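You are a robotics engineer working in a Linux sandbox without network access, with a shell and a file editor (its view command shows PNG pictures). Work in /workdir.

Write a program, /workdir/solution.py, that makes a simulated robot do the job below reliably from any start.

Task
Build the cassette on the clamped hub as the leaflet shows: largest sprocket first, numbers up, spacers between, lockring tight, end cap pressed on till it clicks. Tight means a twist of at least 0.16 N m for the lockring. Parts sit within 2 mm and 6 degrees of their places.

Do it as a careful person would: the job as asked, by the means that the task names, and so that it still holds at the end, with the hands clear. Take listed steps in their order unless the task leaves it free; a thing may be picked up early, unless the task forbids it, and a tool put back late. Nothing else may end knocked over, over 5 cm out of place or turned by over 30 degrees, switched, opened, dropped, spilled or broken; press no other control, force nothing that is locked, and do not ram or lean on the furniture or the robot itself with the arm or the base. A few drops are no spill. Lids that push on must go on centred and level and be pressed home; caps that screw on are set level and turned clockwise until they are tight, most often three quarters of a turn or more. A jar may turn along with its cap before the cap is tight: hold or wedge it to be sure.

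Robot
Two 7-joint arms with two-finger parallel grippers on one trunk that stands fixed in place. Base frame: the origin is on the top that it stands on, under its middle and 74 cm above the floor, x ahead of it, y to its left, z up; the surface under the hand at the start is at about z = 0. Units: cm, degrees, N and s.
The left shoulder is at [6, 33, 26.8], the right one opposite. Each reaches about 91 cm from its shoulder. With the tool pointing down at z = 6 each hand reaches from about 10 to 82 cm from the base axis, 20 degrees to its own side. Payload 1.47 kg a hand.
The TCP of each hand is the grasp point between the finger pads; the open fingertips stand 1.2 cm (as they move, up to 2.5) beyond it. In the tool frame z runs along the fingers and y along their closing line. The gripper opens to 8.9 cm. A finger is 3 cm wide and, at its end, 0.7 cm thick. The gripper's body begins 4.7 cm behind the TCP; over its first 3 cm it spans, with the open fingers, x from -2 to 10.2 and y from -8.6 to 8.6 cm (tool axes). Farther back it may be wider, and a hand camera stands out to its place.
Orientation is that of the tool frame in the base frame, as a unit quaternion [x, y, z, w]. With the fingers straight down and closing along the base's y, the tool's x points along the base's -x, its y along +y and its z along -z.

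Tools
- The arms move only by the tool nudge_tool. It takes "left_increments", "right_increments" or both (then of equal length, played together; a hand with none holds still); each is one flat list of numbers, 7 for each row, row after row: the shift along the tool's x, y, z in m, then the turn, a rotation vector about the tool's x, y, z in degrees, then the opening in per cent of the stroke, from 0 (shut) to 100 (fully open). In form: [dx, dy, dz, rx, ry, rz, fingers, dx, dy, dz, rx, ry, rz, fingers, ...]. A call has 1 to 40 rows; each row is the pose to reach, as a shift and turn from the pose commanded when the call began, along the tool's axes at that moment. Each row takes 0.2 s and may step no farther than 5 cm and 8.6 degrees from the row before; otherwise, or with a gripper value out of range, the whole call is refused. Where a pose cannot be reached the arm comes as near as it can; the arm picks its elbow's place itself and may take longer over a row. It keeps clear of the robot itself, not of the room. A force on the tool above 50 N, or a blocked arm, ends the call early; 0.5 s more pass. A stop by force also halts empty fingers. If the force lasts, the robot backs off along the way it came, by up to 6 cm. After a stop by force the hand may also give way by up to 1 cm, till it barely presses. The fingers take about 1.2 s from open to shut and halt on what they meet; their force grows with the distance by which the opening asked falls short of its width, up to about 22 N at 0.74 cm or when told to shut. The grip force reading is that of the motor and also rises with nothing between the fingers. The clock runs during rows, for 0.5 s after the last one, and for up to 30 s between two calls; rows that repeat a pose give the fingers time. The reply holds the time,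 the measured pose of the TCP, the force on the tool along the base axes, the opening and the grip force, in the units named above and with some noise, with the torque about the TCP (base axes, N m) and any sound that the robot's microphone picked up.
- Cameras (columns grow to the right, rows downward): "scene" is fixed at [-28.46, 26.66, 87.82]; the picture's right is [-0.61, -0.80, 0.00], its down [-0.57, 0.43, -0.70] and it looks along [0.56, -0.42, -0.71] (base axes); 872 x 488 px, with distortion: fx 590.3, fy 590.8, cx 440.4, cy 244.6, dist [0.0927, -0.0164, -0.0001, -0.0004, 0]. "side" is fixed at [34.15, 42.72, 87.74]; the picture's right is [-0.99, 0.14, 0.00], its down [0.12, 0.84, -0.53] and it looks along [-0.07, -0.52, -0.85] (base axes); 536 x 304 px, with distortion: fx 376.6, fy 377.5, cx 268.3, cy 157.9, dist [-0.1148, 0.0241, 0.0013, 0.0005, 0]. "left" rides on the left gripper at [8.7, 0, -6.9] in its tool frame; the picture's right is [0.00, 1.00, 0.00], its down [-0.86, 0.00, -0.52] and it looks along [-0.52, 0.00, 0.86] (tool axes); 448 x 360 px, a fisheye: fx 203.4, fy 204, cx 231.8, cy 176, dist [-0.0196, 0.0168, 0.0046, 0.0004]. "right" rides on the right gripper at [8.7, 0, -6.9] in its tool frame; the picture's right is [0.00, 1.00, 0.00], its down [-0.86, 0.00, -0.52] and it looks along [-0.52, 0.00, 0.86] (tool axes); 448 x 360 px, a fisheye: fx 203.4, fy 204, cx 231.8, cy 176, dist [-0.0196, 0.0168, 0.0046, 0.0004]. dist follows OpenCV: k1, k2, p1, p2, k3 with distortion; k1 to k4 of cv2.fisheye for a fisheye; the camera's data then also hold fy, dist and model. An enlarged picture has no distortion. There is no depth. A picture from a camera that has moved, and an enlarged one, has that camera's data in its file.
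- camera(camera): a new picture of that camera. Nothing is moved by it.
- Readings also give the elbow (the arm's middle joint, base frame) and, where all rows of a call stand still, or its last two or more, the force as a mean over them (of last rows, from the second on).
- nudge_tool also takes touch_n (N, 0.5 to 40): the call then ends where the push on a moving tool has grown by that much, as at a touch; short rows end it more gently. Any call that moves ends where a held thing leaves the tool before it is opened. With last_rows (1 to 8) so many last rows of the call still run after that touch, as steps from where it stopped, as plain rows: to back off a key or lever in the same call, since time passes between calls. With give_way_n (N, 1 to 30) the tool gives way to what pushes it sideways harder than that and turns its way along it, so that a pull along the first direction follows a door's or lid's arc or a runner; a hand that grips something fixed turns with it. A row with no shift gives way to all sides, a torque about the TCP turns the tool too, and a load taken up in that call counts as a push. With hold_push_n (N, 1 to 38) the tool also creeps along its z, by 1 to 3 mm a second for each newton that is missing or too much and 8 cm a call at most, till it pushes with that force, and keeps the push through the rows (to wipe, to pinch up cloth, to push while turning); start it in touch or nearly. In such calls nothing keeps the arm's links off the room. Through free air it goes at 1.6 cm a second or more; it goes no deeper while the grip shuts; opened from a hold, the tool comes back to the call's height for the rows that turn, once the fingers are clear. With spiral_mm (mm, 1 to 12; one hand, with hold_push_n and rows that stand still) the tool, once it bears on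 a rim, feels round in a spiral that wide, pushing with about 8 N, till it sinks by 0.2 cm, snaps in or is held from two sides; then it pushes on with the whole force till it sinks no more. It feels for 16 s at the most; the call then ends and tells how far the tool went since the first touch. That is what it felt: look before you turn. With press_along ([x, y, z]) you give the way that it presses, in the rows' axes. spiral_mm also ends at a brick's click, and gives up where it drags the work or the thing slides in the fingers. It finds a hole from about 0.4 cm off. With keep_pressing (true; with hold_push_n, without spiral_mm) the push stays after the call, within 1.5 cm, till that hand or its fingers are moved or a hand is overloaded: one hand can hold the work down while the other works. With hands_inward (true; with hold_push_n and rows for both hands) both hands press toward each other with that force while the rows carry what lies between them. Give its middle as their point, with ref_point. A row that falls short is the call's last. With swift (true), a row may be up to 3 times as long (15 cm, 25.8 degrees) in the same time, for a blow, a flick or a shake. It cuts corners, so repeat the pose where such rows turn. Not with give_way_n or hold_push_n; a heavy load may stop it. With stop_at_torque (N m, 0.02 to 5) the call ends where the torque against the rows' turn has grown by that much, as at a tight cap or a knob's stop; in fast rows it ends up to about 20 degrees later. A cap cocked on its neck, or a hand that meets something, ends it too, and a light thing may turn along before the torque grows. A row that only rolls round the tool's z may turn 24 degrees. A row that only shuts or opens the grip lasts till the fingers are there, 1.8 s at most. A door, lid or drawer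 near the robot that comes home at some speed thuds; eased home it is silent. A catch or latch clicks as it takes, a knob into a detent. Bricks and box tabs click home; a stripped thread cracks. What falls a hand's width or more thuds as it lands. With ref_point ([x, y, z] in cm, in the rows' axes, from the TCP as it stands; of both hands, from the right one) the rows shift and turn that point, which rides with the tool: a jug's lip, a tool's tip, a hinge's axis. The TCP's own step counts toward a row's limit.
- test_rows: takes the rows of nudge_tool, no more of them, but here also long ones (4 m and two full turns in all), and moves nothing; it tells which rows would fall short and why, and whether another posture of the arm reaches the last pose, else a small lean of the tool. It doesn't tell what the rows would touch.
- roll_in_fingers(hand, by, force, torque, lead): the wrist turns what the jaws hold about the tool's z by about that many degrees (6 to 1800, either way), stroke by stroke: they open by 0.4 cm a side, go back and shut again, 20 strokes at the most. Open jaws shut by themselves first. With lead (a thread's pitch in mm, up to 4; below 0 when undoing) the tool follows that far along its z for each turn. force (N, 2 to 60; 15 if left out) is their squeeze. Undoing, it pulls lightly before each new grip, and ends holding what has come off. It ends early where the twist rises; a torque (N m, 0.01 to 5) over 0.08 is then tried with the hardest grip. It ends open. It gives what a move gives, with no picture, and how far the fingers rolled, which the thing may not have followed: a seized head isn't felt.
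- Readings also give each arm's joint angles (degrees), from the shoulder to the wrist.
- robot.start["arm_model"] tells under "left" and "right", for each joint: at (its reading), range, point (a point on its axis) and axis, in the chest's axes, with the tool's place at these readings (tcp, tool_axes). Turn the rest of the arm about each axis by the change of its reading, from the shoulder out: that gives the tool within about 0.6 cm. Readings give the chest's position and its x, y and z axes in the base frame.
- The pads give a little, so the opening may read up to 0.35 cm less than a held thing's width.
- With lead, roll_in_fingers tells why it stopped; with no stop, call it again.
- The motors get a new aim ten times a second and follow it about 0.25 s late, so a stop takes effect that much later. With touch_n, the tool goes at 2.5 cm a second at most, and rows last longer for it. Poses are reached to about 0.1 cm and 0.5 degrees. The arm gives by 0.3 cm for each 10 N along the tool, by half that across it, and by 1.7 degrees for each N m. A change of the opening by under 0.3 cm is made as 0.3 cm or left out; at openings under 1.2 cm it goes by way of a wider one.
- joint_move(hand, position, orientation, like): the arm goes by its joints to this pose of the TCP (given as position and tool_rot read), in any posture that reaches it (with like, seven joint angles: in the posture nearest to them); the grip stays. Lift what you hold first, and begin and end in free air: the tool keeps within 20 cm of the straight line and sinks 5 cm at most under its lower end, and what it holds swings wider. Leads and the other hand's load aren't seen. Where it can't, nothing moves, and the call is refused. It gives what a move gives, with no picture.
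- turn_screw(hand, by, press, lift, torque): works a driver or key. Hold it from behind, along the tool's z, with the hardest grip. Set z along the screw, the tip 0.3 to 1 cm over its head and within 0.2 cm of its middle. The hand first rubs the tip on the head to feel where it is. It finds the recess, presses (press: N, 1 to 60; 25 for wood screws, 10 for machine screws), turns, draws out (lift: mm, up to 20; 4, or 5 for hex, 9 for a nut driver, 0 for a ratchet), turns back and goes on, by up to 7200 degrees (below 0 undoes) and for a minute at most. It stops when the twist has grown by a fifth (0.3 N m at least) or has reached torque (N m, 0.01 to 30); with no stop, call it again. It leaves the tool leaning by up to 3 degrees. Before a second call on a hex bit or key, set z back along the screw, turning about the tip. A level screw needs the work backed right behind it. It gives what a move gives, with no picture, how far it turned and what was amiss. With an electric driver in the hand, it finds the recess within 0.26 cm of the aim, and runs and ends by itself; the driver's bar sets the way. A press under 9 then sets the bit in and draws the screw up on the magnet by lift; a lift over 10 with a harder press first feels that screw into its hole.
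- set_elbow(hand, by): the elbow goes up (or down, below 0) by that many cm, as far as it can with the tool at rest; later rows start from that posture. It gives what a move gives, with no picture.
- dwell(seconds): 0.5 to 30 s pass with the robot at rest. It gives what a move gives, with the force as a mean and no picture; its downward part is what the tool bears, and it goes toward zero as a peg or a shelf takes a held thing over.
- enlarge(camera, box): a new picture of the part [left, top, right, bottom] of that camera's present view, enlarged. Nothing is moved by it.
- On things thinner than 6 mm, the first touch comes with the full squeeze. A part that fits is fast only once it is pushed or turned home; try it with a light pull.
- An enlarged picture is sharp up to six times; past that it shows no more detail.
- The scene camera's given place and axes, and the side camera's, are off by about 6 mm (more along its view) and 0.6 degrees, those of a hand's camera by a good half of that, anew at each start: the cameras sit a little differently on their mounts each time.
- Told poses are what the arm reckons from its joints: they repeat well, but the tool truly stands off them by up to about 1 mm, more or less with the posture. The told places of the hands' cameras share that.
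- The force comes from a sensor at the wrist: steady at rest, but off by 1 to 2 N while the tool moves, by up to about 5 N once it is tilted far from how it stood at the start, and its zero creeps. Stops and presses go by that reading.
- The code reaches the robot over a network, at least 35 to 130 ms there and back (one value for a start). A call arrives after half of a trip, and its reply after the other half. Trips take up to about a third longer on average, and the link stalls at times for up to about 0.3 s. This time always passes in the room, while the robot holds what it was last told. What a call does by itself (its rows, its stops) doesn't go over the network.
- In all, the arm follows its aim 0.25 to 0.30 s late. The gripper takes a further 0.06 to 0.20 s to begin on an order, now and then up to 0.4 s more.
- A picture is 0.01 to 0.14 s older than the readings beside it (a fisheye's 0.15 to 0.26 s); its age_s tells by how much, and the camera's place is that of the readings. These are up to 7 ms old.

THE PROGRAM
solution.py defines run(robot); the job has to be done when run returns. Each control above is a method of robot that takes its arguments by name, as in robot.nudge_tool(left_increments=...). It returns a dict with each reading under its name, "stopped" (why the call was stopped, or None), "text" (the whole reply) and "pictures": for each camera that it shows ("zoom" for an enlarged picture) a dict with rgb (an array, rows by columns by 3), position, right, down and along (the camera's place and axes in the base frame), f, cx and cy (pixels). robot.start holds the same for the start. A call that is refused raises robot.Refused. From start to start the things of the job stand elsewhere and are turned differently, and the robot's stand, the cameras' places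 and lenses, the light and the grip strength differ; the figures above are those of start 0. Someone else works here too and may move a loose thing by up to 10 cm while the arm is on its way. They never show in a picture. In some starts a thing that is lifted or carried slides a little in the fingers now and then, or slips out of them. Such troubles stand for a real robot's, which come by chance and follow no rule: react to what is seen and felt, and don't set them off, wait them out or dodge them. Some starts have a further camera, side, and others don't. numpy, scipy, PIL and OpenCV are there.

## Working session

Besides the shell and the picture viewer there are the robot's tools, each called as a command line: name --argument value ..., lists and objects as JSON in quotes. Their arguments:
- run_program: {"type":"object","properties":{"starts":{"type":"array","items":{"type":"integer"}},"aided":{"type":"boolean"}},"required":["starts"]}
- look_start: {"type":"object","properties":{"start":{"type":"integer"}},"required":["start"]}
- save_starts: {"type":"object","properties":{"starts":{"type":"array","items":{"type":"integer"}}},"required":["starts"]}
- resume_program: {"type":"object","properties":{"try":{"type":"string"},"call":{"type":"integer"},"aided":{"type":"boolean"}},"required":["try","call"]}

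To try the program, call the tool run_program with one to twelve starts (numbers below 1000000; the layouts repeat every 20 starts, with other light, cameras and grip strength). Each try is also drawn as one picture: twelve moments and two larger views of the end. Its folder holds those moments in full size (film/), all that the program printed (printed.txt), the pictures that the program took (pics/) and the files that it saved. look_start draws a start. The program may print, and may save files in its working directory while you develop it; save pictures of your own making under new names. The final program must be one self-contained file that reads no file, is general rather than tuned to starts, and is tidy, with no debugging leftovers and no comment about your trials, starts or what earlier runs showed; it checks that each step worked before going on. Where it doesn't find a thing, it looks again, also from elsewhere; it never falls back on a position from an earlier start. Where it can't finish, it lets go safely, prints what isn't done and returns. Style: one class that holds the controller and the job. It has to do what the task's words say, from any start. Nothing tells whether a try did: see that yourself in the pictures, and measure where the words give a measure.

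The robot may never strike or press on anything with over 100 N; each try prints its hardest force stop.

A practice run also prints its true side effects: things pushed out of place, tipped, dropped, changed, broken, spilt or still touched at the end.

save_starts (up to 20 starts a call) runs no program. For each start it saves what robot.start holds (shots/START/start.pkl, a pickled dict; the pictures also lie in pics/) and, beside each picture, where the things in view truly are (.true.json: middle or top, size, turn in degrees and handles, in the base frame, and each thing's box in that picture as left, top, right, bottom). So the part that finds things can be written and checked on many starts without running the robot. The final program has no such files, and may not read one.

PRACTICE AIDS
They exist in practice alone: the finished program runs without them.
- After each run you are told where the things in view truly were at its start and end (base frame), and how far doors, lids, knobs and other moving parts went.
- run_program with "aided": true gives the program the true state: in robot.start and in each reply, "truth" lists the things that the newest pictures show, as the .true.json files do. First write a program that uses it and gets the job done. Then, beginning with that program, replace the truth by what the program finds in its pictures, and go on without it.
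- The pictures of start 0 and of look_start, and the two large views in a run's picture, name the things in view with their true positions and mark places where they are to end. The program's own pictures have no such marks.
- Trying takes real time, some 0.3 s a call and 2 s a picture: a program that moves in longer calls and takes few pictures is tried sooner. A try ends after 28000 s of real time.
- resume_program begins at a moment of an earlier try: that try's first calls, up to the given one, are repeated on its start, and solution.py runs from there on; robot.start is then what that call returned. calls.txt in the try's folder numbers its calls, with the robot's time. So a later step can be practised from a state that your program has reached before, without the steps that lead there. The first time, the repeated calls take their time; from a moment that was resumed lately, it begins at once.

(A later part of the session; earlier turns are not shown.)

```bash
cd /workdir && cat src/p3_arm.py src/p4_move.py src/p5_pic.py
```

```text
    # ------------------------------------------------------------------ arm model and planning

    @staticmethod
    def mirrored(hand, points):
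        return (np.asarray(points, float) + FOOT) * [1, -1 if hand == "left" else 1, 1]

    def chain(self, hand, q):
        """Rotation and shift of every link, and the joints' axes at zero, for a batch of postures."""
        points = self.mirrored(hand, JOINT_POINTS)
        axes = np.array(JOINT_AXES, float) * [1, 1, -1 if hand == "left" else 1]
        cross = np.cross(np.eye(3), axes[:, None])
        a = np.radians(np.atleast_2d(q))[..., None, None]
        own = np.eye(3) + np.sin(a) * cross + (1 - np.cos(a)) * (cross @ cross)
        own_shift = points[..., None] - own @ points[..., None]
        rot, shift = np.tile(np.eye(3), (len(a), 8, 1, 1)), np.zeros((len(a), 8, 3))
        for j in range(7):
            shift[:, j + 1] = shift[:, j] + (rot[:, j] @ own_shift[:, j])[..., 0]
            rot[:, j + 1] = rot[:, j] @ own[:, j]
        return rot, shift, points, axes

    def forward(self, hand, q):
        rot, shift, _, _ = self.chain(hand, q)
        return rot[:, 7] @ self.mirrored(hand, ZERO_TCP) + shift[:, 7], rot[:, 7] @ ZERO_TOOL

    def inverse(self, hand, p, axes, q, steps):
        """Damped least squares from a batch of postures; gives the postures and which of them reach their pose."""
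        for _ in range(steps):
            rot, shift, points, hinges = self.chain(hand, q)
            tcp = rot[:, 7] @ self.mirrored(hand, ZERO_TCP) + shift[:, 7]
            twist = Rotation.from_matrix(axes @ ZERO_TOOL @ rot[:, 7].transpose(0, 2, 1)).as_rotvec()
            error = np.hstack([(p - tcp) / 30, twist])
            if np.abs(error).max() < 1e-5:
                break
            hinge = (rot[:, :7] @ hinges[..., None])[..., 0]
            lever = tcp[:, None] - (rot[:, :7] @ points[..., None])[..., 0] - shift[:, :7]
            jac = np.concatenate([np.cross(hinge, lever) / 30, hinge], 2)
            dq = np.degrees(jac @ np.linalg.solve(jac.transpose(0, 2, 1) @ jac + 1e-3 * np.eye(6), error[..., None]))
            q = q + dq[..., 0] / np.maximum(1, np.abs(dq).max(1) / 30)
            q = np.clip(q, JOINT_RANGE[:, 0] + 4, JOINT_RANGE[:, 1] - 4)
        return q, np.abs(error).max(1) < 1e-3

    def balls(self, hand, q, width=None):
        """Centres, radii and links of the balls round an arm; link 8 stands for the fingers and their load."""
        width = self.opening[hand] if width is None else width
        half, tip = width / 2, finger_reach(width)
        knuckles = [(0, s * (3.9 + 0.72 * half), -4.3 - 0.5 * half, 1.5) for s in (1, -1)]
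        fingers = [(0, s * (half + y), tip - z, 1.55) for s in (1, -1) for y, z in ((1, 4.3), (0.4, 1.4))]
        tool = np.vstack([GRIPPER_BALLS, knuckles, fingers, self.load[hand]])
        link = np.r_[ARM_BALLS[:, 0], [7] * (len(GRIPPER_BALLS) + 2), [8] * (4 + len(self.load[hand]))].astype(int)
        centres = np.vstack([self.mirrored(hand, ARM_BALLS[:, 1:4]),
                             self.mirrored(hand, ZERO_TCP) + tool[:, :3] @ ZERO_TOOL])
        rot, shift, _, _ = self.chain(hand, q)
        moved = (rot[:, np.minimum(link, 7)] @ centres[..., None])[..., 0] + shift[:, np.minimum(link, 7)]
        return moved, np.r_[ARM_BALLS[:, 4], tool[:, 3]], link

    def clearance(self, hand, q, width=None, at_work=False, other=None):
        """The least gap round the arm in each posture. At work, the fingers may come close to the parts."""
        centres, radii, link = self.balls(hand, q, width)
        theirs, their_radii, _ = self.balls(OTHER[hand], self.joints(OTHER[hand]) if other is None else other)
        fixed = np.vstack([MAST_BALLS, np.c_[theirs[0], their_radii]])
        c, r = centres[:, link >= 2], radii[link >= 2]
        apart = (c ** 2).sum(2)[..., None] + (fixed[:, :3] ** 2).sum(1) - 2 * c @ fixed[:, :3].T
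        gap = (np.sqrt(np.maximum(apart, 0)) - r[:, None] - fixed[:, 3]).min((1, 2))
        i, j = np.nonzero(np.minimum(link, 7) - link[:, None] >= 3)
        gap = np.minimum(gap, (np.linalg.norm(centres[:, i] - centres[:, j], axis=2) - radii[i] - radii[j]).min(1) - 1)
        gap = np.minimum(gap, centres[:, link >= 7, 0].min(1) + 15)
        gap = np.minimum(gap, drum_gap(centres[:, link >= 3], radii[link >= 3], COLUMNS))
        if at_work:
            c, r = c[:, link[link >= 2] < 8], r[link[link >= 2] < 8]
        for middle, axes, half in self.boxes:
            out = np.abs((c - middle) @ axes) - half
            away = np.linalg.norm(np.maximum(out, 0), axis=2) + np.minimum(out.max(2), 0)
            gap = np.minimum(gap, (away - r).min(1))
        return np.minimum(gap, drum_gap(c, r, self.drums()))

    def stations(self, hand, tracks, seeds, width=None, other=None):
        """Postures from which the tool can follow the poses of a track: track, posture and cost of each."""
        index = np.repeat(np.arange(len(tracks)), seeds)
        q = self.rng.uniform([-120, -70, -120, 40, -170, 0, -170], [120, 90, 120, 170, 170, 150, 170], (len(index), 7))
        q[::seeds] = self.joints(hand)
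        first, cost = q, np.zeros((len(index), 3))
        for k in range(len(tracks[0])):
            p, axes = (np.array([track[k][n] for track in tracks])[index] for n in (0, 1))
            new, fine = self.inverse(hand, p, axes, q, 10 if k else 40)
            first = first if k else new
            swing = np.abs(new - q).max(1) * (k > 0)
            fine &= swing < 50
            index, first, q, cost, swing = index[fine], first[fine], new[fine], cost[fine], swing[fine]
            if not len(q):
                break
            gap = self.clearance(hand, q, width, k > 0, other)
            room = np.minimum(q - JOINT_RANGE[:, 0], JOINT_RANGE[:, 1] - q).min(1)
            cost = np.maximum(cost, np.c_[60 * (3 - gap), 10 * (20 - room), 5 * (swing - 20)])
            index, first, q, cost = (a[(gap > 0.3) & (room > (6 if k else 13))] for a in (index, first, q, cost))
            if not len(q):
                break
        return index, first, cost.sum(1)

    @staticmethod
    def between(q0, q1, step=3):
        return q0 + np.linspace(0, 1, int(np.abs(q1 - q0).max() / step) + 2)[:, None] * (q1 - q0)

    def route(self, hand, start, goal, margin):
        """Postures that lead from start to goal on straight joint paths, found by growing two random trees."""
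        need = np.minimum(margin, self.clearance(hand, [start, goal]) - 0.2)

        def free(a, b):
            for step in (12, 3):
                q = self.between(a, b, step)
                near = [n + np.abs(q - end).max(1) / 15 for n, end in zip(need, (start, goal))]
                if (self.clearance(hand, q) < np.minimum(margin, np.minimum(*near))).any():
                    return False
            return True

        def samples(count, spread):
            q = start + self.rng.uniform(0, 1, (count, 1)) * (goal - start) + self.rng.normal(0, 1, (count, 7)) * spread
            return np.clip(q, JOINT_RANGE[:, 0] + 18, JOINT_RANGE[:, 1] - 18)

        if free(start, goal):
            return [goal]
        vias = samples(400, self.rng.uniform(6, 40, (400, 1)))
        vias = vias[self.clearance(hand, vias) > margin]
        for via in vias[np.argsort(np.linalg.norm(vias - start, axis=1) + np.linalg.norm(vias - goal, axis=1))[:100]]:
            if free(start, via) and free(via, goal):
                return [via, goal]
        trees = [[[start]], [[goal]]]
        for n in range(1200):
            aim = samples(1, 25 + n / 20)[0]
            mine = min(trees[n % 2], key=lambda branch: np.linalg.norm(branch[-1] - aim))
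            tip = mine[-1] + (aim - mine[-1]) * min(1, self.rng.uniform(8, 35) / np.abs(aim - mine[-1]).max())
            if not free(mine[-1], tip):
                continue
            trees[n % 2].append(mine + [tip])
            theirs = min(trees[1 - n % 2], key=lambda branch: np.linalg.norm(branch[-1] - tip))
            if free(tip, theirs[-1]):
                path = (mine + [tip] + theirs[::-1])[::-1 if n % 2 else 1]
                short, i = [], 0
                while i < len(path) - 1:
                    i = next(j for j in range(len(path) - 1, i, -1) if j == i + 1 or free(path[i], path[j]))
                    short.append(path[i])
                return short
        return None

    def hops(self, hand, q0, q1):
        """Splits a straight joint path into pieces that joint_move follows as they are."""
        p = self.forward(hand, self.between(q0, q1))[0]
        straight = np.linspace(p[0], p[-1], len(p))
        if p[:, 2].min() > min(p[0, 2], p[-1, 2]) - 3.5 and np.linalg.norm(p - straight, axis=1).max() < 16:
            return [q1]
        return self.hops(hand, q0, (q0 + q1) / 2) + self.hops(hand, (q0 + q1) / 2, q1)

    # ------------------------------------------------------------------ motion

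    def joints(self, hand):
        return np.array(self.reading[hand + "_joint angles"], float)

    def pose(self, hand):
        return (np.array(self.reading[hand + "_position"], float),
                Rotation.from_quat(self.reading[hand + "_tool_rot"]).as_matrix())

    def width(self, hand):
        return self.reading[hand + "_gripper_width"]

    def take_in(self, hand, reply, goal=None):
        """Keeps the readings of a move, checks that a held part is still there and tells whether the goal was met."""
        self.reading = reply
        self.heard += "".join(line for line in reply["text"].splitlines() if line.startswith("heard"))
        arrived = goal is not None and not reply["stopped"] and "out of reach" not in reply["text"]
        self.aim[hand] = goal if arrived else self.pose(hand)
        if not self.opening[hand] and (self.width(hand) < 0.04 or "left the tool" in (reply["stopped"] or "")):
            self.opening[hand], self.load[hand] = 1.6, NO_LOAD
            self.log('LOST', hand, self.pose(hand)[0], self.width(hand), reply['stopped'], self.heard[-30:])  #DBG
            raise RuntimeError(f"the {hand} hand has lost its part")
        return arrived

    def hop(self, hand, q):
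        """One straight move of the joints, made only if its way is free; tells whether the arm got to that posture."""
        gaps = self.clearance(hand, self.between(self.joints(hand), q))
        if gaps.min() < min(0.2, gaps[0] - 0.3):
            self.log('hop not free', gaps.min())  #DBG
            return False
        p, axes = (a[0] for a in self.forward(hand, q))
        try:
            reply = self.robot.joint_move(hand=hand, position=p.tolist(), like=q.tolist(),
                                          orientation=Rotation.from_matrix(axes).as_quat().tolist())
        except self.robot.Refused as e:
            self.log('REFUSED', hand, q, str(e)[:200])  #DBG
            return False
        self.log('jm', hand, p, q, 'dq', np.abs(np.array(reply[hand + '_joint angles']) - q).max(), reply['stopped'])  #DBG
        if not self.take_in(hand, reply, (p, axes)):
            raise RuntimeError(f"the {hand} arm met something on its way")
        planned, real = self.balls(hand, [q, self.joints(hand)])[0]
        return np.linalg.norm(planned - real, axis=1).max() < 4

    def travel(self, hand, goal):
        """Takes the arm to a posture through free air; tells whether it got there."""
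        for margin in (3.5, 2.5, 3.0, 2.0, 1.5):
            way = [self.joints(hand)] + (self.route(hand, self.joints(hand), goal, margin) or [])
            if len(way) > 1 and all(self.hop(hand, q) for a, b in zip(way, way[1:]) for q in self.hops(hand, a, b)):
                return True
        return False

    def go(self, hand, tracks, extra=0.0):
        """Takes the arm to the start of the track that suits it best, and tells which track that is."""
        for seeds, bound in ((20, 250), (3000 // len(tracks), np.inf)):
            index, first, cost = self.stations(hand, tracks, min(seeds, 300))
            cost = np.where(cost < bound, cost + np.broadcast_to(extra, len(tracks))[index], np.inf)
            cost += 0.5 * np.linalg.norm(first - self.joints(hand), axis=1)
            for _ in range(5):
                if not np.isfinite(cost).any():
                    break
                best = np.argmin(cost)
                track = tracks[index[best]]
                if self.travel(hand, first[best]) and self.can_follow(hand, track):
                    self.glide(hand, track[:1], rest=0)
                    return index[best]
                self.log('station fails', hand, first[best], cost[best])  #DBG
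                cost[np.abs(first - first[best]).max(1) < 25] = np.inf
        raise RuntimeError(f"the {hand} arm cannot get to its work")

    def costs(self, hand, tracks, width, seeds=12):
        """How awkward each track is for an arm while the other one is parked."""
        costs = np.full(len(tracks), np.inf)
        index, _, cost = self.stations(hand, tracks, seeds, width, REST)
        np.minimum.at(costs, index, cost)
        return costs

    def send(self, tracks, opening, extra=0.0):
        """Sends the better placed hand to one of the tracks; gives both. Extra costs may differ by hand."""
        extra = extra if isinstance(extra, dict) else dict.fromkeys(HANDS, extra)
        for seeds in (12, 60):
            costs = {hand: (self.costs(hand, tracks, opening, seeds) + extra[hand]).min() for hand in HANDS}
            if min(costs.values()) < 300:
                break
        self.log('send', {h: round(min(v, 9999)) for h, v in costs.items()})  #DBG
        for hand in sorted(HANDS, key=costs.get):
            self.park(OTHER[hand])
            self.grip(hand, opening)
            with suppress(RuntimeError):
                return hand, self.go(hand, tracks, extra[hand])
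        raise RuntimeError("neither arm can get to its work")

    def park(self, hand):
        goal = np.r_[REST[:6], np.clip(self.joints(hand)[6], -120, 120)]
        if np.abs(self.joints(hand) - goal)[:6].max() > 8 and not self.travel(hand, goal):
            raise RuntimeError(f"the {hand} arm finds no free way back")

    def rows(self, hand, poses):
        p0, axes0 = self.aim[hand]
        rows = [np.r_[(p - p0) @ axes0 / 100, Rotation.from_matrix(axes0.T @ axes).as_rotvec(degrees=True),
                      np.clip(100 * self.opening[hand] / STROKE, 0, 100)] for p, axes in poses]
        return {hand + "_increments": np.ravel(rows).tolist()}

    def can_follow(self, hand, poses):
        return len(poses) < 2 or "short" not in self.robot.test_rows(**self.rows(hand, poses))["text"]

    def glide(self, hand, poses, opening=None, step=3.5, spin=7.0, rest=1, **options):
        """Moves the tool straight through these poses; tells whether it got to the last one."""
        if opening is not None:
            self.opening[hand] = opening
        way = [self.aim[hand]]
        for p, axes in poses:
            last_p, last_axes = way[-1]
            twist = Rotation.from_matrix(axes @ last_axes.T).as_rotvec(degrees=True)
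            count = int(max(1, np.ceil(np.linalg.norm(p - last_p) / step), np.ceil(np.linalg.norm(twist) / spin)))
            way += [(last_p + (p - last_p) * t, turn(twist, t) @ last_axes) for t in np.arange(1, count + 1) / count]
        way = way[1:] + way[-1:] * rest
        for n in range(0, len(way), 40):
            reply = self.robot.nudge_tool(**self.rows(hand, way[n:n + 40]), **options)
            self.log('glide', hand, way[-1][0], 'err', np.array(reply[hand + '_position']) - way[-1][0], 'w', reply[hand + '_gripper_width'], 'F', reply[hand + '_ft_force'], (reply['stopped'] or '')[:70], [l for l in reply['text'].split('\n') if 'reach' in l or 'heard' in l])  #DBG
            if not self.take_in(hand, reply, None if "hold_push_n" in options else way[n:n + 40][-1]):
                return False
        return True

    def shift(self, hand, by, **options):
        p, axes = self.aim[hand]
        return self.glide(hand, [(p + by, axes)], **options)

    def grip(self, hand, opening):
        self.shift(hand, np.zeros(3), opening=opening, rest=0)


    def let_go(self, hand, opening):
        self.grip(hand, opening)
        self.load[hand] = NO_LOAD
        self.source.pop(hand, None)

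    def pick(self, hand, track, least, most):
        """Follows a track (view, approach, grasp, lift, away) and takes a part whose width lies between two limits."""
        opening = self.opening[hand]
        self.glide(hand, track[1:2], rest=0)
        self.glide(hand, track[2:3], touch_n=5)
        if np.linalg.norm(self.pose(hand)[0] - track[2][0]) > 0.3:
            raise RuntimeError("the fingers met something on their way to the part")
        self.grip(hand, 0)
        if not least < self.width(hand) < most:
            self.grip(hand, opening)
            raise RuntimeError("the fingers closed on something else")
        self.source[hand] = track, opening
        self.glide(hand, track[3:], step=1.5)

    def put_back(self, hand):
        """Sets a held part down where it was taken from."""
        track, opening = self.source[hand]
        self.go(hand, [track[:1:-1]])
        self.glide(hand, track[3:1:-1], step=0.6, touch_n=5)
        self.let_go(hand, opening)
        self.glide(hand, track[1:2])

    def back_off(self, hand):
        """Draws a hand back along its fingers if it is near to anything."""
        if self.clearance(hand, self.joints(hand))[0] < 2:
            self.shift(hand, -6 * self.aim[hand][1][:, 2], step=1.5)
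    # ------------------------------------------------------------------ pictures

    @staticmethod
    def camera_pose(eye, target, bearing):
        """The tool pose that puts a hand's camera at eye, aimed at target, with the fingers toward this bearing."""
        along = unit(target - eye)
        right = unit(np.cross(heading(bearing), along))
        axes = np.column_stack([right, np.cross(along, right), along]) @ CAMERA_AXES.T
        return eye - axes @ CAMERA_PLACE, axes

    def look(self, hand, eye, target, bearings=range(0, 360, 20)):
        """Brings a hand's camera to eye, aimed at target; gives the bearing that it took."""
        bearings = list(bearings)
        return bearings[self.go(hand, [[self.camera_pose(eye, target, b)] for b in bearings])]

    def snap(self, hand, target, radius):
        """An enlarged picture of everything within this radius of the target."""
        lens = self.robot.start["pictures"][hand]
        p, axes = self.pose(hand)
        local = ((target - p) @ axes - CAMERA_PLACE) @ CAMERA_AXES
        off_axis = np.arctan2(np.hypot(*local[:2]), local[2])
        half = np.clip(lens["f"] * np.arctan(radius / np.linalg.norm(local)), 37, 150)
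        middle = [lens["cx"], lens["cy"]] + lens["f"] * off_axis * unit(local[:2] + 1e-9)
        middle = np.clip(middle, half, np.array(lens["rgb"].shape[1::-1]) - half - 1)
        box = [int(v) for v in np.r_[middle - half, middle + half]]
        return self.develop(hand, self.robot.enlarge(camera=hand, box=box)["pictures"]["zoom"])

    def wide_snap(self, hand, target, radius):
        """A picture for searching, with the hand's own fingers and body blanked out."""
        picture = self.snap(hand, target, radius)
        p, axes = self.pose(hand)
        half, tip = self.width(hand) / 2, finger_reach(self.width(hand))
        side = [(half - 0.2, tip + 0.2), (half + 1.1, tip + 0.2), (half - 0.2, tip - 5), (half + 3.5, tip - 6.5)]
        fingers = [[(x, s * y, z) for x in (-1.7, 1.7) for y, z in side] for s in (1, -1)]
        body = [(x, y, z) for x, z in ((2.8, -4.7), (-2, -4.7), (4.5, -8)) for y in (-12, 12)]
        for corners in fingers + [body]:
            pixels = self.project(picture, p + np.array(corners) @ axes.T).astype(np.int32)
            cv2.fillConvexPoly(picture["tone"], cv2.convexHull(pixels), (np.nan,) * 3)
        return picture

    def overview(self, eye, target, radius):
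        """A picture for searching, taken by whichever hand gets to eye more easily."""
        hand, _ = self.send([[self.camera_pose(eye, target, b)] for b in range(0, 360, 20)], STROKE)
        return self.wide_snap(hand, target, radius)

    @staticmethod
    def develop(hand, shot):
        rgb = cv2.GaussianBlur(np.asarray(shot["rgb"], np.float32), (0, 0), 0.7)
        axes = Rotation.from_matrix(np.column_stack([shot["right"], shot["down"], shot["along"]])).as_matrix()
        return {"hand": hand, "tone": np.log(rgb + 10), "place": np.array(shot["position"], float), "axes": axes,
                "f": shot["f"], "centre": np.array([shot["cx"], shot["cy"]], float)}

    def camera(self, picture, mount=None):
        """The place and axes of a picture's camera, with the error of its mount taken out."""
        mount = self.mount[picture["hand"]] if mount is None else mount
        return picture["place"] + picture["axes"] @ mount[:3], picture["axes"] @ turn(mount[3:], 1)

    def project(self, picture, points, mount=None):
        place, axes = self.camera(picture, mount)
        local = (points - place) @ axes
        return local[..., :2] / np.maximum(local[..., 2:], 0.1) * picture["f"] + picture["centre"]

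    def on_level(self, picture, pixel, z):
        """Where the sight line through a pixel meets the level z."""
        place, axes = self.camera(picture)
        ray = axes @ np.r_[(pixel - picture["centre"]) / picture["f"], 1]
        return place + ray * (z - place[2]) / ray[2]
```

```bash
cd /workdir && cat src/p6_fit.py src/p7_find.py src/p8_survey.py
```

```text
    def plan_view(self, picture, middle, half, step):
        """The picture redrawn on the level through middle: the base-frame points of its cells and their tones."""
        points = middle + grid(half, step)
        return points, sample(picture["tone"], self.project(picture, points))

    @staticmethod
    def peaks(points, score, floor, apart):
        """The best-scoring points above floor, best first and no two of them nearer than apart."""
        score, found = np.nan_to_num(score, nan=-np.inf), []
        while score.max() > floor and len(found) < 20:
            found.append(points.reshape(-1, 3)[score.argmax()])
            score = np.where(np.linalg.norm(points - found[-1], axis=-1) < apart, -np.inf, score)
        return found

    def strokes(self, picture, shape):
        """The middles of a shape's strokes in a picture and the unit vectors across them, toward the lighter side."""
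        ends = self.project(picture, shape)
        run = unit(ends[..., 1, :] - ends[..., 0, :] + 1e-9)
        return ends.mean(-2), np.stack([-run[..., 1], run[..., 0]], -1)

    @staticmethod
    def contrast(picture, ahead, behind, mix):
        """The step in tone between two sets of pixels: signed for one mix, and by size for a pair of mixes."""
        step = np.nan_to_num(sample(picture["tone"], ahead) - sample(picture["tone"], behind)) @ np.transpose(mix)
        return step if np.ndim(mix) == 1 else np.linalg.norm(step, axis=-1)

    def support(self, picture, shapes, mix, blur=1.0):
        """How well the picture's edges back each of these shapes, from 0 to 1."""
        middles, across = self.strokes(picture, shapes)
        step = self.contrast(picture, middles + blur * across, middles - blur * across, mix)
        return np.tanh(step / 0.25).mean(-1)

    def fit(self, picture, model, guess, mix, reach=4.0, faint=0.06):
        """Draws a model, a function from numbers to strokes, onto the nearest edges within reach pixels.

        Gives the numbers and the share of the strokes that lie on an edge.
        """
        values = np.array(guess, float)
        for span in (reach, reach * 0.6, 2.0, 1.5, 1.5):
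            middles, across = self.strokes(picture, model(values))
            offsets = np.arange(-span - 0.5, span + 0.6, 0.25)
            line = middles[:, None] + offsets[:, None] * across[:, None]
            step = self.contrast(picture, line + 0.75 * across[:, None], line - 0.75 * across[:, None], mix)
            crest = (step[:, 1:-1] >= step[:, :-2]) & (step[:, 1:-1] > step[:, 2:])
            worth = crest * np.clip(step[:, 1:-1], 0, None) * np.exp(-0.5 * (offsets[1:-1] / span) ** 2)
            best, each = worth.argmax(1) + 1, np.arange(len(step))
            before, top, after = (step[each, best + k] for k in (-1, 0, 1))
            miss = offsets[best] + np.clip(0.125 * (after - before) / np.maximum(2 * top - before - after, 1e-6), -1, 1)
            seen = (worth.max(1) > 0) & (top > faint)
            jac = np.stack([((self.strokes(picture, model(values + 0.01 * e))[0] - middles) * across).sum(1) / 0.01
                            for e in np.eye(len(values))], 1)
            change = np.zeros(len(values))
            for scale in (span, span / 2, span / 4, 0.4):
                weight = seen * np.clip(top, 0, 0.3) / (1 + ((miss - jac @ change) / scale) ** 2) ** 2
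                normal = jac.T @ (jac * weight[:, None])
                change = np.linalg.solve(normal + 1e-3 * np.diag((jac ** 2).sum(0) + 1e-3), jac.T @ (weight * miss))
            values += change
        return values, float(np.mean(seen & (np.abs(miss - jac @ change) < 0.8)))

    def eye(self, picture, middle, axes=LEVEL):
        """Where a picture's camera stands, in the axes of a body."""
        return (self.camera(picture)[0] - middle) @ axes

    def locate(self, picture, shape, middle, axes, mix, half, swing=0, free=(0, 1, 2), reach=(8, 4)):
        """Finds a rigid shape within half cm and swing degrees of a pose: its middle, its axes and how well it fits.

        free lists what may change: 0 to 2 are shifts along the body's axes and 3 to 5 turns about them.
        """
        chosen = np.eye(6)[list(free)]

        def model(v):
            change = v @ chosen
            return (shape @ turn(change[3:], 5).T + change[:3]) @ axes.T + middle

        pixel = np.linalg.norm(self.eye(picture, middle)) / picture["f"]
        step = max(1.5 * pixel, half / 12)
        spots = grid(half, step).reshape(-1, 3)
        twists = np.linspace(-swing, swing, int(swing) + 1) / 5
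        sparse = slice(None, None, len(shape) // 200 + 1)
        scores = [self.support(picture, model(twist * chosen[:, 5])[sparse] + (spots @ axes.T)[:, None, None], mix,
                               step / pixel) for twist in twists]
        n, spot = np.unravel_index(np.argmax(scores), np.shape(scores))
        values = chosen @ np.r_[spots[spot], 0, 0, twists[n]]
        for span in reach:
            values, share = self.fit(picture, model, values, mix, span)
        change = values @ chosen
        return middle + axes @ change[:3], axes @ turn(change[3:], 5), share

    # ------------------------------------------------------------------ finding things

    def hub_guesses(self, pictures):
        """Places where pictures from above show a bright flange over a blue vice, the likeliest first."""
        step, score = 0.25, 0
        apart = np.linalg.norm(grid(4.5, step), axis=-1)
        flange, around, vice = (apart > 2.1) & (apart < 3.0), (apart > 3.3) & (apart < 4.2), apart < 4.5
        for picture in pictures:
            for z, mix, pattern in ((FLANGE_TOP, GREY, flange / flange.sum() - around / around.sum()),
                                    (1.0, BLUE, 2 * vice / vice.sum())):
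                points, tone = self.plan_view(picture, level((28, 0), z), 27, step)
                score += cv2.filter2D(np.nan_to_num(tone @ mix - np.nanmedian(tone @ mix)), -1, pattern)
        return self.peaks(points * [1, 1, 0], np.where(points[..., 0] < 43, score, 0), 0.3, 4)

    def hub_model(self, xy, rise=0.0, flange=True):
        """The circles of the hub as seen from above; rise lifts them, to allow for the camera's height."""
        rings = [(0.855, 14.8, -1), (0.593, 16.1, 1), (0.5, AXLE_TOP, -1)] + [(FLANGE_RADIUS, FLANGE_TOP, -1)] * flange
        return np.vstack([circle(level(xy, z + rise), radius)[:, ::way] for radius, z, way in rings])

    def bare_hub(self, picture, guess):
        """The hub's axis and how much nearer it looks than it should, in a picture from above; None if not there."""
        spots = level(guess, 0) + grid(1.5, 0.1).reshape(-1, 3)
        flange = circle(UP * FLANGE_TOP, FLANGE_RADIUS)[:, ::-1]
        spot = spots[self.support(picture, flange + spots[:, None, None], GREY, 0.2 * picture["f"] / 24).argmax()]
        values, _ = self.fit(picture, lambda v: flange + v, spot, GREY, 10)
        values, share = self.fit(picture, lambda v: self.hub_model(v, v[2]), values, GREY, 3)
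        self.log('bare hub', values, share)  #DBG
        return values if share > 0.6 else None

    def spline_phase(self, picture, xy, rise):
        """The bearing of one of the hub's splines, from the bright spots that their ends make."""
        angles = np.arange(360)
        ring = np.array([1.565, 1.59])[:, None, None] * heading(angles) + level(xy, BODY_TOP + rise)
        tone = (sample(picture["tone"], self.project(picture, ring)) @ GREY).mean(0)
        return np.angle(tone @ np.exp(2j * np.pi * angles / SPLINE_PITCH), deg=True) * SPLINE_PITCH / 360

    def pegged_spacers(self, picture):
        """The top middles of the spacers that a picture shows on their pegs."""
        step, eye = 0.15, self.camera(picture)[0]
        points, tone = self.plan_view(picture, level(self.hub, PEG_TOP), 30, step)
        grey = np.nan_to_num(tone @ GREY, nan=float(np.nanmean(tone)))
        apart = np.hypot(*np.mgrid[-17:18, -17:18]) * step
        pattern = -np.exp(-0.5 * ((apart - (SPACER_RADIUS + PEG_RADIUS) / 2) / 0.2) ** 2)
        score = cv2.matchTemplate(grey, pattern.astype(np.float32), cv2.TM_CCOEFF_NORMED)
        found = []
        for guess in self.peaks(points[17:-17, 17:-17], score, 0.5, 3.5):
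            shape = np.vstack([silhouette(circle(guess, SPACER_RADIUS), 0.2, eye), circle(guess, PEG_RADIUS)[:, ::-1]])
            shift, share = self.fit(picture, lambda v: shape + level(v, 0), (0, 0), GREY, 2.5)
            if share > 0.6:
                found.append(guess + level(shift, 0))
        return found

    def rack_guesses(self, pictures):
        """Middles and yaws of the wooden boards that may be racks, nearest to the hub first."""
        step = 0.3
        views = [self.plan_view(picture, level(self.hub, RACK_TOP), 51, step) for picture in pictures]
        blue = np.ma.masked_invalid([tone @ BLUE for _, tone in views])
        wood = np.clip((np.ma.median(blue, (1, 2))[:, None, None] - blue) / 0.25, 0, 1).mean(0).filled(0)
        yaws, scores, points = np.arange(-45, 46, 3), [], views[0][0]
        for yaw in yaws:
            out = (np.abs(grid(14.4, step) @ turn(UP, yaw))[..., :2] - RACK_HALF).max(-1)
            inside, margin = out < 0, (out > 0.2) & (out < 1.2)
            scores.append(cv2.filter2D(wood.astype(np.float32), -1, inside / inside.sum() - margin / margin.sum()))
        found = self.peaks(points, np.max(scores, 0), 0.35, 9)
        return [(p, yaws[np.argmax(scores, 0)[(points == p).all(-1)][0]])
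                for p in sorted(found, key=lambda p: np.linalg.norm(p - self.hub))]

    def slots(self, picture, middle, yaw):
        """The floors of a rack's slots, each with the axes of a plate that stands in it with its number to the robot."""
        axes = turn(UP, yaw)
        corners = np.array([(1, -1, 0), (1, 1, 0), (-1, 1, 0), (-1, -1, 0)]) * (*RACK_HALF, 0)
        shape = silhouette(polygon(corners, 16), RACK_TOP, self.eye(picture, middle, axes))
        middle, axes, share = self.locate(picture, shape, middle, axes, BLUE, 2.4, 8, (0, 1, 5))
        self.log('rack', middle, bearing_of(axes[:, 0]), share)  #DBG
        standing = turn(axes[:, 1], 2) @ np.column_stack([-UP, -axes[:, 1], -axes[:, 0]])
        return [(level(middle + axes[:, 0] * (SLOT_PITCH * n - 0.35), SLOT_FLOOR), standing) for n in range(-2, 3)]

    def showing(self, picture, k, middle, axes):
        """The edges of a standing plate that show above the rack, in its own axes."""
        shape = plate_edges(k, self.eye(picture, middle, axes))
        return shape[(shape @ axes[2] + middle[2]).min(1) > RACK_TOP]

    def standing_plate(self, picture, k, middle, axes, half):
        """Finds a plate that stands within half cm of a pose: its middle, its axes and how well it fits."""
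        def settle(start, tried):
            shape = self.showing(picture, k, start, tried)
            start = self.locate(picture, shape @ tried.T, start, LEVEL, EITHER, half, free=(0, 1), reach=[3])[0]
            return self.locate(picture, shape, start, tried, EITHER, 0.1, 4, range(6), reach=(4, 2))

        side = np.cross(UP, axes[:, 2])
        found = max((settle(middle, turn(side, lean) @ axes) for lean in (-2, 0, 2)), key=share_of)
        if found[2] < 0.6:
            rolled = [found[1] @ turn(UP, angle) for angle in range(0, 360, 3)]
            shapes = [self.showing(picture, k, found[0], a)[::2] @ a.T + found[0] for a in rolled]
            spots = (grid(0.3, 0.1) @ found[1].T).reshape(-1, 1, 1, 3)
            best = np.argmax([self.support(picture, shape + spots, EITHER).max() for shape in shapes])
            found = max(found, settle(found[0], rolled[best]), key=share_of)
        self.log('standing', k, found[0], found[0] - middle, np.degrees(found[1][:, 2] - axes[:, 2]), np.degrees(found[1][:, 0] - axes[:, 0]), found[2])  #DBG
        return found

    def find_plate(self, picture, k, middle, axes, half, swing):
        shape = plate_edges(k, self.eye(picture, middle, axes))
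        return self.locate(picture, shape, middle, axes, EITHER, half, swing, range(6))

    def find_axle(self, picture):
        shape = self.hub_model(ORIGIN, flange=False)
        return self.locate(picture, shape, self.axis[picture["hand"]], LEVEL, GREY, 0.6, free=(0, 1), reach=[3])[0]

    def find_stack(self, hand):
        """The hub's axis as this hand's camera sees it now, by the near rims of the plates that are on it."""
        guess = self.axis[hand]
        picture = self.snap(hand, level(guess, 11.5), 7.5)
        eye, rims = self.eye(picture, guess), []
        for k, yaw in self.stacked.items():
            rim = rim_shape(k) @ turn(UP, yaw).T + UP * (seat(k) + PLATE_THICK / 2)
            rim = rim[unit(rim.mean(1)[:, :2]) @ unit(eye[:2]) > -0.35]
            rims += [rim, rim[flanks(rim, eye)] - UP * PLATE_THICK]
        axis, _, share = self.locate(picture, np.vstack(rims), guess, LEVEL, EITHER, 0.3, reach=[3])
        self.log('stack', axis - guess, share)  #DBG
        return axis if share > 0.25 else guess

    def find_round(self, picture, name, top, half, axes=LEVEL, held=False):
        """Finds a round part whose top is within half cm of a place: that top, the part's axes and how well it fits."""
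        shape = round_edges(name, self.eye(picture, top, axes), hole=held)
        reach = (25, 10, 4) if held else (12, 4)
        return self.locate(picture, shape, top, axes, ROUND[name][3], half, free=range(5 if held else 3), reach=reach)

    def loose_guesses(self, picture, name):
        """Places on the bench near the hub where a picture may show this part, the likeliest first."""
        radius, _, _, mix, height, _ = ROUND[name]
        step = 0.15
        points, tone = self.plan_view(picture, level(self.hub, height * 0.7), 30, step)
        tone = np.nan_to_num(tone @ mix, nan=float(np.nanmedian(tone @ mix)))
        apart = np.linalg.norm(grid(radius + 1.5, step), axis=-1)
        part = (apart < radius - 0.1) & (apart >= ROUND[name][1])
        around = (apart > radius + 0.5) & (apart < radius + 1.5)
        score = cv2.filter2D(tone, -1, around / around.sum() - part / part.sum())
        near = np.linalg.norm((points - self.hub)[..., :2], axis=-1)
        score[(near > 29) | (near < 4) | (points[..., 0] > self.hub[0] + 16)] = 0
        return [level(p, height) for p in self.peaks(points, score, 0.3, 3)]

    # ------------------------------------------------------------------ survey

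    def find_hub(self):
        """Looks over the bench with both hands and checks the likeliest places of the hub from close by."""
        for x, y in ((27, 12), (33, 5)):
            for hand, eye in zip(HANDS, np.array([(x, y, 47.0), (x, -y, 47.0)])):
                self.park(OTHER[hand])
                self.look(hand, eye, level(eye, 0))
                self.wide.append(self.wide_snap(hand, level(eye, 0), 60))
            for guess in self.hub_guesses(self.wide)[:3]:
                self.look("right", level(guess, 34), guess)
                seen = self.bare_hub(self.snap("right", level(guess, 12), 4.5), guess)
                if seen is not None:
                    self.hub = level(seen, 0)
                    self.boxes = self.room(self.hub)
                    return
        raise RuntimeError("the hub is not to be seen")

    def calibrate(self, hand):
        """Finds a camera's mount error and the hub's axis, from how hub and spacers look at two bearings."""
        self.park(OTHER[hand])
        close, bearings = [], range(0, 360, 20)
        for _ in range(5):
            bearing = self.look(hand, level(self.hub, 34), self.hub, bearings)
            bearings = range(bearing + 120, bearing + 241, 20)
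            self.wide.append(self.wide_snap(hand, self.hub, 30))
            picture = self.snap(hand, level(self.hub, 12), 4.5)
            seen = self.bare_hub(picture, self.hub)
            if seen is not None:
                close.append((picture, self.project(picture, self.hub_model(seen, seen[2])[::12, 0])))
                self.phase = self.spline_phase(picture, seen, seen[2])
            if len(close) == 2:
                break
        else:
            raise RuntimeError("the hub does not show from above")
        rings, sightings = [], []
        for picture in self.wide:
            for ring in self.pegged_spacers(picture) if picture["hand"] == hand else []:
                n = next((n for n, known in enumerate(rings) if np.linalg.norm(ring - known) < 2), len(rings))
                rings += [ring] * (n == len(rings))
                sightings.append((picture, n, self.project(picture, ring)))

        def misses(v):
            mount, axis, places = v[:6], v[6:8], v[8:].reshape(-1, 2)
            far = [(self.project(p, level(places[n], PEG_TOP), mount) - at) * 350 / p["f"] for p, n, at in sightings]
            near = [(self.project(p, self.hub_model(axis)[::12, 0], mount) - at) * 730 / p["f"] for p, at in close]
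            return np.r_[np.ravel(far), np.ravel(near), mount[:3] / 0.5, mount[3:] / 0.4]

        guess = np.r_[np.zeros(6), self.hub[:2], np.reshape(rings, (-1, 3))[:, :2].ravel()]
        found = least_squares(misses, guess, loss="soft_l1").x
        self.mount[hand], self.axis[hand] = found[:6], level(found[6:8], 0)
        self.spacers = [level(xy, PEG_TOP) for xy in found[8:].reshape(-1, 2)]
        self.log('calib', hand, found[:8], self.phase, len(rings), len(sightings))  #DBG

    def find_racked(self, wide):
        """Finds the racks in wide pictures, then looks at each from two sides to tell which plate stands where."""
        wanted = [k for k in range(len(PLATES)) if k not in self.stacked]
        slots, scores = [], []
        spots = grid(0.3, 0.075).reshape(-1, 1, 1, 3)
        guesses = [(p, yaw) for p, yaw in self.rack_guesses(wide) if np.linalg.norm(p - self.hub) > 15]
        for side in (1, -1):
            for middle, yaw in [(p, yaw) for p, yaw in guesses if (p - self.hub)[1] * side > 0][:1]:
                score = 0
                for ahead in (9, -13):
                    picture = self.overview(level(middle + heading(yaw) * ahead, 38), middle + 2 * UP, 15)
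                    stands = self.slots(picture, middle, yaw)
                    poses = [(k, foot - axes[:, 0] * PLATES[k][1], axes) for foot, axes in stands for k in wanted]
                    shapes = [self.showing(picture, k, p, axes)[::2] @ axes.T + p for k, p, axes in poses]
                    score += np.array([self.support(picture, shape + spots, EITHER).max() for shape in shapes]) ** 0.5
                slots += stands
                scores += list(score.reshape(5, -1))
        rows, columns = linear_sum_assignment(np.reshape(scores, (-1, len(wanted))), maximize=True)
        self.racked = {wanted[c]: (slots[r][0] - slots[r][1][:, 0] * PLATES[wanted[c]][1], slots[r][1])
                       for r, c in zip(rows, columns)}
        self.log('racked', [wanted[c] for c in columns], np.array([scores[r][c] for r, c in zip(rows, columns)]))  #DBG

    def survey(self):
        self.wide = []
        for hand in HANDS:
            self.grip(hand, STROKE)
        self.find_hub()
        for hand in HANDS[::-1]:
            self.calibrate(hand)
        self.hub = (self.axis["left"] + self.axis["right"]) / 2
        self.find_racked(self.wide)

    def viewpoints(self):
        """Pictures of the bench round the hub from one place after another, beginning with another one each time."""
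        places = np.array([(-10, 0, 40), (-4, 12, 40), (-4, -12, 40), (-14, 8, 32), (-14, -8, 32), (4, 0, 42)])
        for place in np.roll(places, -self.searches, 0):
            self.searches += 1
            try:
                picture = self.overview(self.hub + place, self.hub + place * [1, 1, 0] / 2, 28)
            except RuntimeError:
                continue
            yield picture
```

```bash
cd /workdir && cat src/p9_plate.py
```

```text
    # ------------------------------------------------------------------ plates

    @staticmethod
    def bite(k):
        """How far from a plate's middle the TCP holds it: deep, but clear of the hub if the plate is fed that way."""
        return finger_reach(0) + (0.6 if k >= FIRST_SMALL else max(2.3, PLATES[k][1] - 3.2))

    def pick_track(self, k, lean, flip):
        middle, plate = self.racked[k]
        face = plate[:, 2]
        rise = unit(UP - face * face[2])
        along = turn(face, lean) @ -rise
        grasp, clear = middle - along * self.bite(k), middle - along * (PLATES[k][1] + finger_reach(0) + 1.5)
        way = [clear - along * 3 - face * 6, clear, grasp, grasp + rise * 2.5, grasp + rise * 2.5 - along * 5.5]
        return [(p, tool_frame(along, flip * face)) for p in way]

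    def feed_track(self, hand, k, bearing, flip):
        """The poses that hold a pinched plate over the hub from this side, numbers up, lower it and leave it."""
        along = turn(np.cross(heading(bearing), UP), FEED_TILT) @ -heading(bearing)
        axes = tool_frame(along, flip * unit(UP - along * along[2]))
        heights = (22, 21) if k >= FIRST_SMALL else (20, 13.4)
        high, low = (level(self.axis[hand], z) - along * self.bite(k) for z in heights)
        return [(high, axes), (low, axes), (low - along * 6, axes)]

    def mismatch(self, k, plate):
        """The turn that brings the notches of a plate with these axes over the splines."""
        return wrap(self.phase - bearing_of(plate[:, 0]), SPLINE_PITCH) if k else 0.0

    def feeds(self, hand, k, flip, held):
        """The tracks that feed a plate with these axes in the tool frame, and what its notches make each one cost."""
        tracks = [self.feed_track(hand, k, bearing if hand == "left" else -bearing, flip) for bearing in FEED_BEARINGS]
        turns = np.array([self.mismatch(k, track[0][1] @ held) for track in tracks])
        return tracks, 60 * np.maximum(np.abs(turns) - 5, 0) * (k < FIRST_SMALL)

    def choose_pinch(self, k):
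        """Sends a hand to the pinch that suits both the rack and the hub; gives the hand, the lean and the flip."""
        holds = [(lean, flip) for lean in range(-50, 51, 10) for flip in (1, -1)]
        tracks, extra = [self.pick_track(k, *hold) for hold in holds], {}
        for hand in HANDS:
            costs = {flip: self.costs(hand, self.feeds(hand, k, flip, LEVEL)[0], 1) for flip in (1, -1)}
            extra[hand] = np.array([
                2 * abs(lean) + (costs[flip] + self.feeds(hand, k, flip, track[0][1].T @ self.racked[k][1])[1]).min()
                for (lean, flip), track in zip(holds, tracks)])
        hand, n = self.send(tracks, 1.6, extra)
        self.log('hold', k, hand, holds[n])  #DBG
        return hand, *holds[n]

    def sight_plate(self, hand, k):
        """Takes a last look at a racked plate, and forgets its place if it is not there."""
        middle, axes = self.racked.pop(k)
        *pose, share = self.standing_plate(self.snap(hand, middle, PLATES[k][1] + 2), k, middle, axes, 1.5)
        if share < 0.5:
            raise RuntimeError("the plate is not in its slot")
        self.racked[k] = tuple(pose)

    def reslot(self, k):
        """Takes a small sprocket that is too near an arm's column by its rim and stands it two slots farther off."""
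        across = rim_width(k)

        def track(lean, flip):
            middle, plate = self.racked[k]
            face = unit(plate[:, 2] * [1, 1, 0])
            along, low = (turn(np.cross(face, UP), lean) @ v for v in (-UP, -face))
            grasp = middle + along * (0.75 - finger_reach(across)) - low * 0.7
            way = [-along * 8, -along * 5, ORIGIN, UP * 2.5, UP * 2.5 - face * 2 * SLOT_PITCH]
            return [(grasp + p, tool_frame(along, flip * np.cross(UP, face))) for p in way]

        holds = [(lean, flip) for lean in range(25, 51, 5) for flip in (1, -1)]
        hand, n = self.send([track(*hold) for hold in holds], across + 1.2)
        self.sight_plate(hand, k)
        way, (middle, plate) = track(*holds[n]), self.racked[k]
        self.pick(hand, way, across - 0.5, across + 0.4)
        top, axes = way[-1]
        for aside in (0, 0.12, -0.12, 0.24, -0.24):
            goal = top + plate[:, 2] * aside - UP * 2.5
            self.glide(hand, [(goal + UP * 2.2, axes), (goal, axes)], step=0.5, touch_n=4)
            if self.pose(hand)[0][2] < goal[2] + 0.9:
                break
        self.let_go(hand, across + 1.2)
        self.shift(hand, -7 * axes[:, 2])
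        self.racked[k] = middle + goal - way[2][0], plate

    def take_plate(self, k):
        """Pinches a plate and brings it over the hub; gives the hand and the plate's pose in its tool frame."""
        try:
            hand, lean, flip = self.choose_pinch(k)
        except RuntimeError:
            if k < FIRST_SMALL or self.racked[k][0][0] > self.hub[0] - 3:
                raise
            self.reslot(k)
            hand, lean, flip = self.choose_pinch(k)
        self.sight_plate(hand, k)
        track = self.pick_track(k, lean, flip)
        offset, held = UP * self.bite(k), track[2][1].T @ self.racked[k][1]
        self.pick(hand, track, 0.04, 0.5)
        rim = heading(np.arange(0, 360, 30))[:, [0, 2, 1]] * (PLATES[k][1] - 1) + offset
        self.load[hand], self.carried = np.c_[rim, np.full(len(rim), 1.3)], k
        self.go(hand, *self.feeds(hand, k, flip, held))
        return hand, offset, held

    def plate_in_hand(self, viewer, hand, k, offset, held, rough):
        """Where a plate sits in a hand, as the viewer's camera sees it: its pose in the tool frame and the picture."""
        p, axes = self.pose(hand)
        picture = self.snap(viewer, p + axes @ offset, PLATES[k][1] + 1.0)
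        for half, swing in ((0.2, 2), (1.2, 12), (2.0, 30))[rough:]:
            middle, plate, share = self.find_plate(picture, k, p + axes @ offset, axes @ held, half, swing)
            self.log('in hand', k, 'slide', (middle - p) @ axes - offset, np.degrees(Rotation.from_matrix(axes.T @ plate @ held.T).as_rotvec()), share)  #DBG
            if share > 0.4:
                return (middle - p) @ axes, axes.T @ plate, picture
        raise RuntimeError("the plate does not show in the fingers")

    def release_plate(self, hand, k):
        self.let_go(hand, 0.8)
        self.shift(hand, self.aim[hand][1][:, 2] * (self.bite(k) - PLATES[k][1] - 3.6), step=1)

    def feed_plate(self, k, hand, offset, held):
        """Lines a pinched plate up under the other hand's camera, starts it on the splines and lets it slide."""
        viewer = OTHER[hand]
        self.shift(hand, -2.7 * UP, rest=0)
        self.grip(viewer, STROKE)
        self.look(viewer, level(self.axis[viewer], 36), self.axis[viewer])
        for n in range(5):
            offset, held, picture = self.plate_in_hand(viewer, hand, k, offset, held, rough=n == 0)
            axle, axes = self.find_axle(picture), self.pose(hand)[1]
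            self.log('feed', k, self.pose(hand)[0] + axes @ offset - axle, self.mismatch(k, axes @ held))  #DBG
            axes = turn(UP, self.mismatch(k, axes @ held)) @ axes
            if n == 0:
                self.glide(hand, [(level(axle, 17.3) - axes @ offset, axes)], rest=0)
            self.glide(hand, [(level(axle, 15.3 if n else 15.7) - axes @ offset, axes)], touch_n=4)
            if n:
                self.glide(hand, [(level(axle, max(13.5, seat(k) + 1.2)) - axes @ offset, axes)], step=0.3, touch_n=7)
                if (self.pose(hand)[0] + axes @ offset)[2] < 14.4:
                    break
                self.glide(hand, [(level(axle, 15.7) - axes @ offset, axes)])
        self.stacked[k] = bearing_of((axes @ held)[:, 0])
        self.release_plate(hand, k)
        self.shift(hand, 5 * UP, rest=0)

    def hand_over(self, k, giver, offset, held):
        """The other hand takes a pinched sprocket by its rim; gives the sprocket's pose in its tool frame."""
        hand, across = OTHER[giver], rim_width(k)
        self.shift(giver, -UP, rest=0)

        def track():
            p, axes = self.pose(giver)
            plate, away = axes @ held, bearing_of(held[2])
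            tool = tool_frame(-plate[:, 2], plate @ heading(away + 90 - wrap(away, 360 / PLATES[k][0])))
            return [(p + axes @ offset + plate[:, 2] * (finger_reach(across) + z), tool) for z in (5, 1.5, -0.35)]

        self.grip(hand, min(STROKE, across + 1.6))
        load, self.load[giver] = self.load[giver], NO_LOAD
        try:
            self.go(hand, [track()])
            for n in (1, 2):
                offset, held, _ = self.plate_in_hand(hand, giver, k, offset, held, rough=n == 1)
                self.glide(hand, track()[n:n + 1], touch_n=5)
            self.grip(hand, 0)
            if abs(self.width(hand) - across) > 0.45:
                self.grip(hand, min(STROKE, across + 1.6))
                raise RuntimeError("the second hand did not get the sprocket by its rim")
        finally:
            self.load[giver] = load
        (p, axes), (q, others) = self.pose(hand), self.pose(giver)
        self.release_plate(giver, k)
        self.park(giver)
        return (q + others @ offset - p) @ axes, axes.T @ others @ held

    def lower_plate(self, k, hand, offset, held):
        """Sets a sprocket that is held by its rim on the splines."""
        for n in range(5):
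            offset, held, _ = self.plate_in_hand(hand, hand, k, offset, held, rough=False)
            axis, plate = self.find_stack(hand), self.pose(hand)[1] @ held
            yaw = bearing_of(plate[:, 0]) + self.mismatch(k, plate)
            axes = turn(UP, yaw) @ held.T
            self.glide(hand, [(level(axis, 15.2 if n else 17.0) - axes @ offset, axes)], touch_n=5)
            if n:
                self.glide(hand, [(level(axis, seat(k) - 0.3) - axes @ offset, axes)], step=0.2, touch_n=7)
                height = (self.pose(hand)[0] + axes @ offset)[2] - axis[2]
                self.log('small at', height - seat(k), self.reading[hand + '_ft_force'])  #DBG
                if height < 14.5 or n == 4:
                    break
                self.glide(hand, [(level(axis, 17.0) - axes @ offset, axes)])
        self.stacked[k] = yaw
        self.let_go(hand, min(STROKE, rim_width(k) + 0.9))
        self.glide(hand, [(level(self.aim[hand][0], 22), axes)])

    def hub_tracks(self, hand, heights, bearings=range(0, 360, 20)):
        return [[(level(self.axis[hand], z), upright(b)) for z in heights] for b in bearings]

    def press(self, hand, top, opening, force=6, rub=None, bearings=range(0, 360, 20)):
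        """Presses down with a fingertip on each side of the axle; gives how far above top the tips were stopped.

        rub is a shift and a twist through which the fingertips drag what they press on, with a wiggle at the end.
        """
        self.park(OTHER[hand])
        self.grip(hand, opening)
        reach = finger_reach(opening)
        tracks = self.hub_tracks(hand, (22, max(16, top + 1) + reach, top + reach - 0.06 * force), bearings)
        track = tracks[self.go(hand, tracks)]
        self.glide(hand, track[1:2], rest=0)
        self.glide(hand, track[2:], step=0.4, touch_n=force)
        if rub is not None:
            p, axes = self.aim[hand]
            way = [(p + rub[0] + a / 5000 * heading(a), turn(UP, rub[1] + 3 * heading(a / 2)[1]) @ axes)
                   for a in range(0, 721, 40)]
            self.glide(hand, way, step=0.1, spin=2, hold_push_n=4)
            self.shift(hand, 0.5 * UP)
            self.glide(hand, [(level(self.aim[hand][0], track[2][0][2]), self.aim[hand][1])], step=0.3, touch_n=force)
        height = self.pose(hand)[0][2] - reach - top
        self.log('press', top, height, rub)  #DBG
        self.glide(hand, [(level(self.aim[hand][0], 20), self.aim[hand][1])])
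        return height

    def plate_on_hub(self, hand, k):
        """How a plate lies on the hub: its middle from the axle's foot, its axes and how well it fits."""
        self.grip(hand, STROKE)
        self.look(hand, level(self.axis[hand], 36), self.axis[hand])
        picture = self.snap(hand, level(self.hub, seat(k)), PLATES[k][1] + 1.2)
        axle, plate = self.find_axle(picture), turn(UP, self.stacked[k])
        middle, plate, share = max((self.find_plate(picture, k, level(axle, z), plate, 0.5, 20)
                                    for z in np.linspace(seat(k), 14.7, 4)), key=share_of)
        self.log('on hub', k, middle - level(axle, seat(k)), np.degrees(plate[:2, 2]), self.mismatch(k, plate), share)  #DBG
        return middle - axle, plate, share

    def seat_plate(self, hand, k):
        """Presses a plate home; where it stays high, drags it to where the camera says that it belongs."""
        top, rub = seat(k) + PLATE_THICK / 2, None
        for n in range(6):
            if self.press(hand, top, 3.9 if k else 5.5, 6 + n, rub, range(70 * n, 70 * n + (60 if n else 360), 20)) < 0.17:
                return
            middle, plate, share = self.plate_on_hub(hand, k)
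            rub = (-level(middle, 0), self.mismatch(k, plate)) if share > 0.4 else (ORIGIN, 12 * (-1) ** n)
        raise RuntimeError("the plate does not go home")

    def fit_plate(self, k):
        hand = self.nearer_hand()
        if k not in self.stacked:
            if k not in self.racked:
                self.find_racked(list(islice(self.viewpoints(), 3)))
            if k not in self.racked:
                raise RuntimeError("the plate is not to be seen")
            giver, offset, held = self.take_plate(k)
            hand = OTHER[giver]
            if k < FIRST_SMALL:
                self.feed_plate(k, giver, offset, held)
            else:
                self.lower_plate(k, hand, *self.hand_over(k, giver, offset, held))
        self.racked.pop(k, None)
        self.seat_plate(hand, k)

    def nearer_hand(self):
        return min(HANDS, key=lambda hand: np.linalg.norm(self.pose(hand)[0] - self.hub))
```

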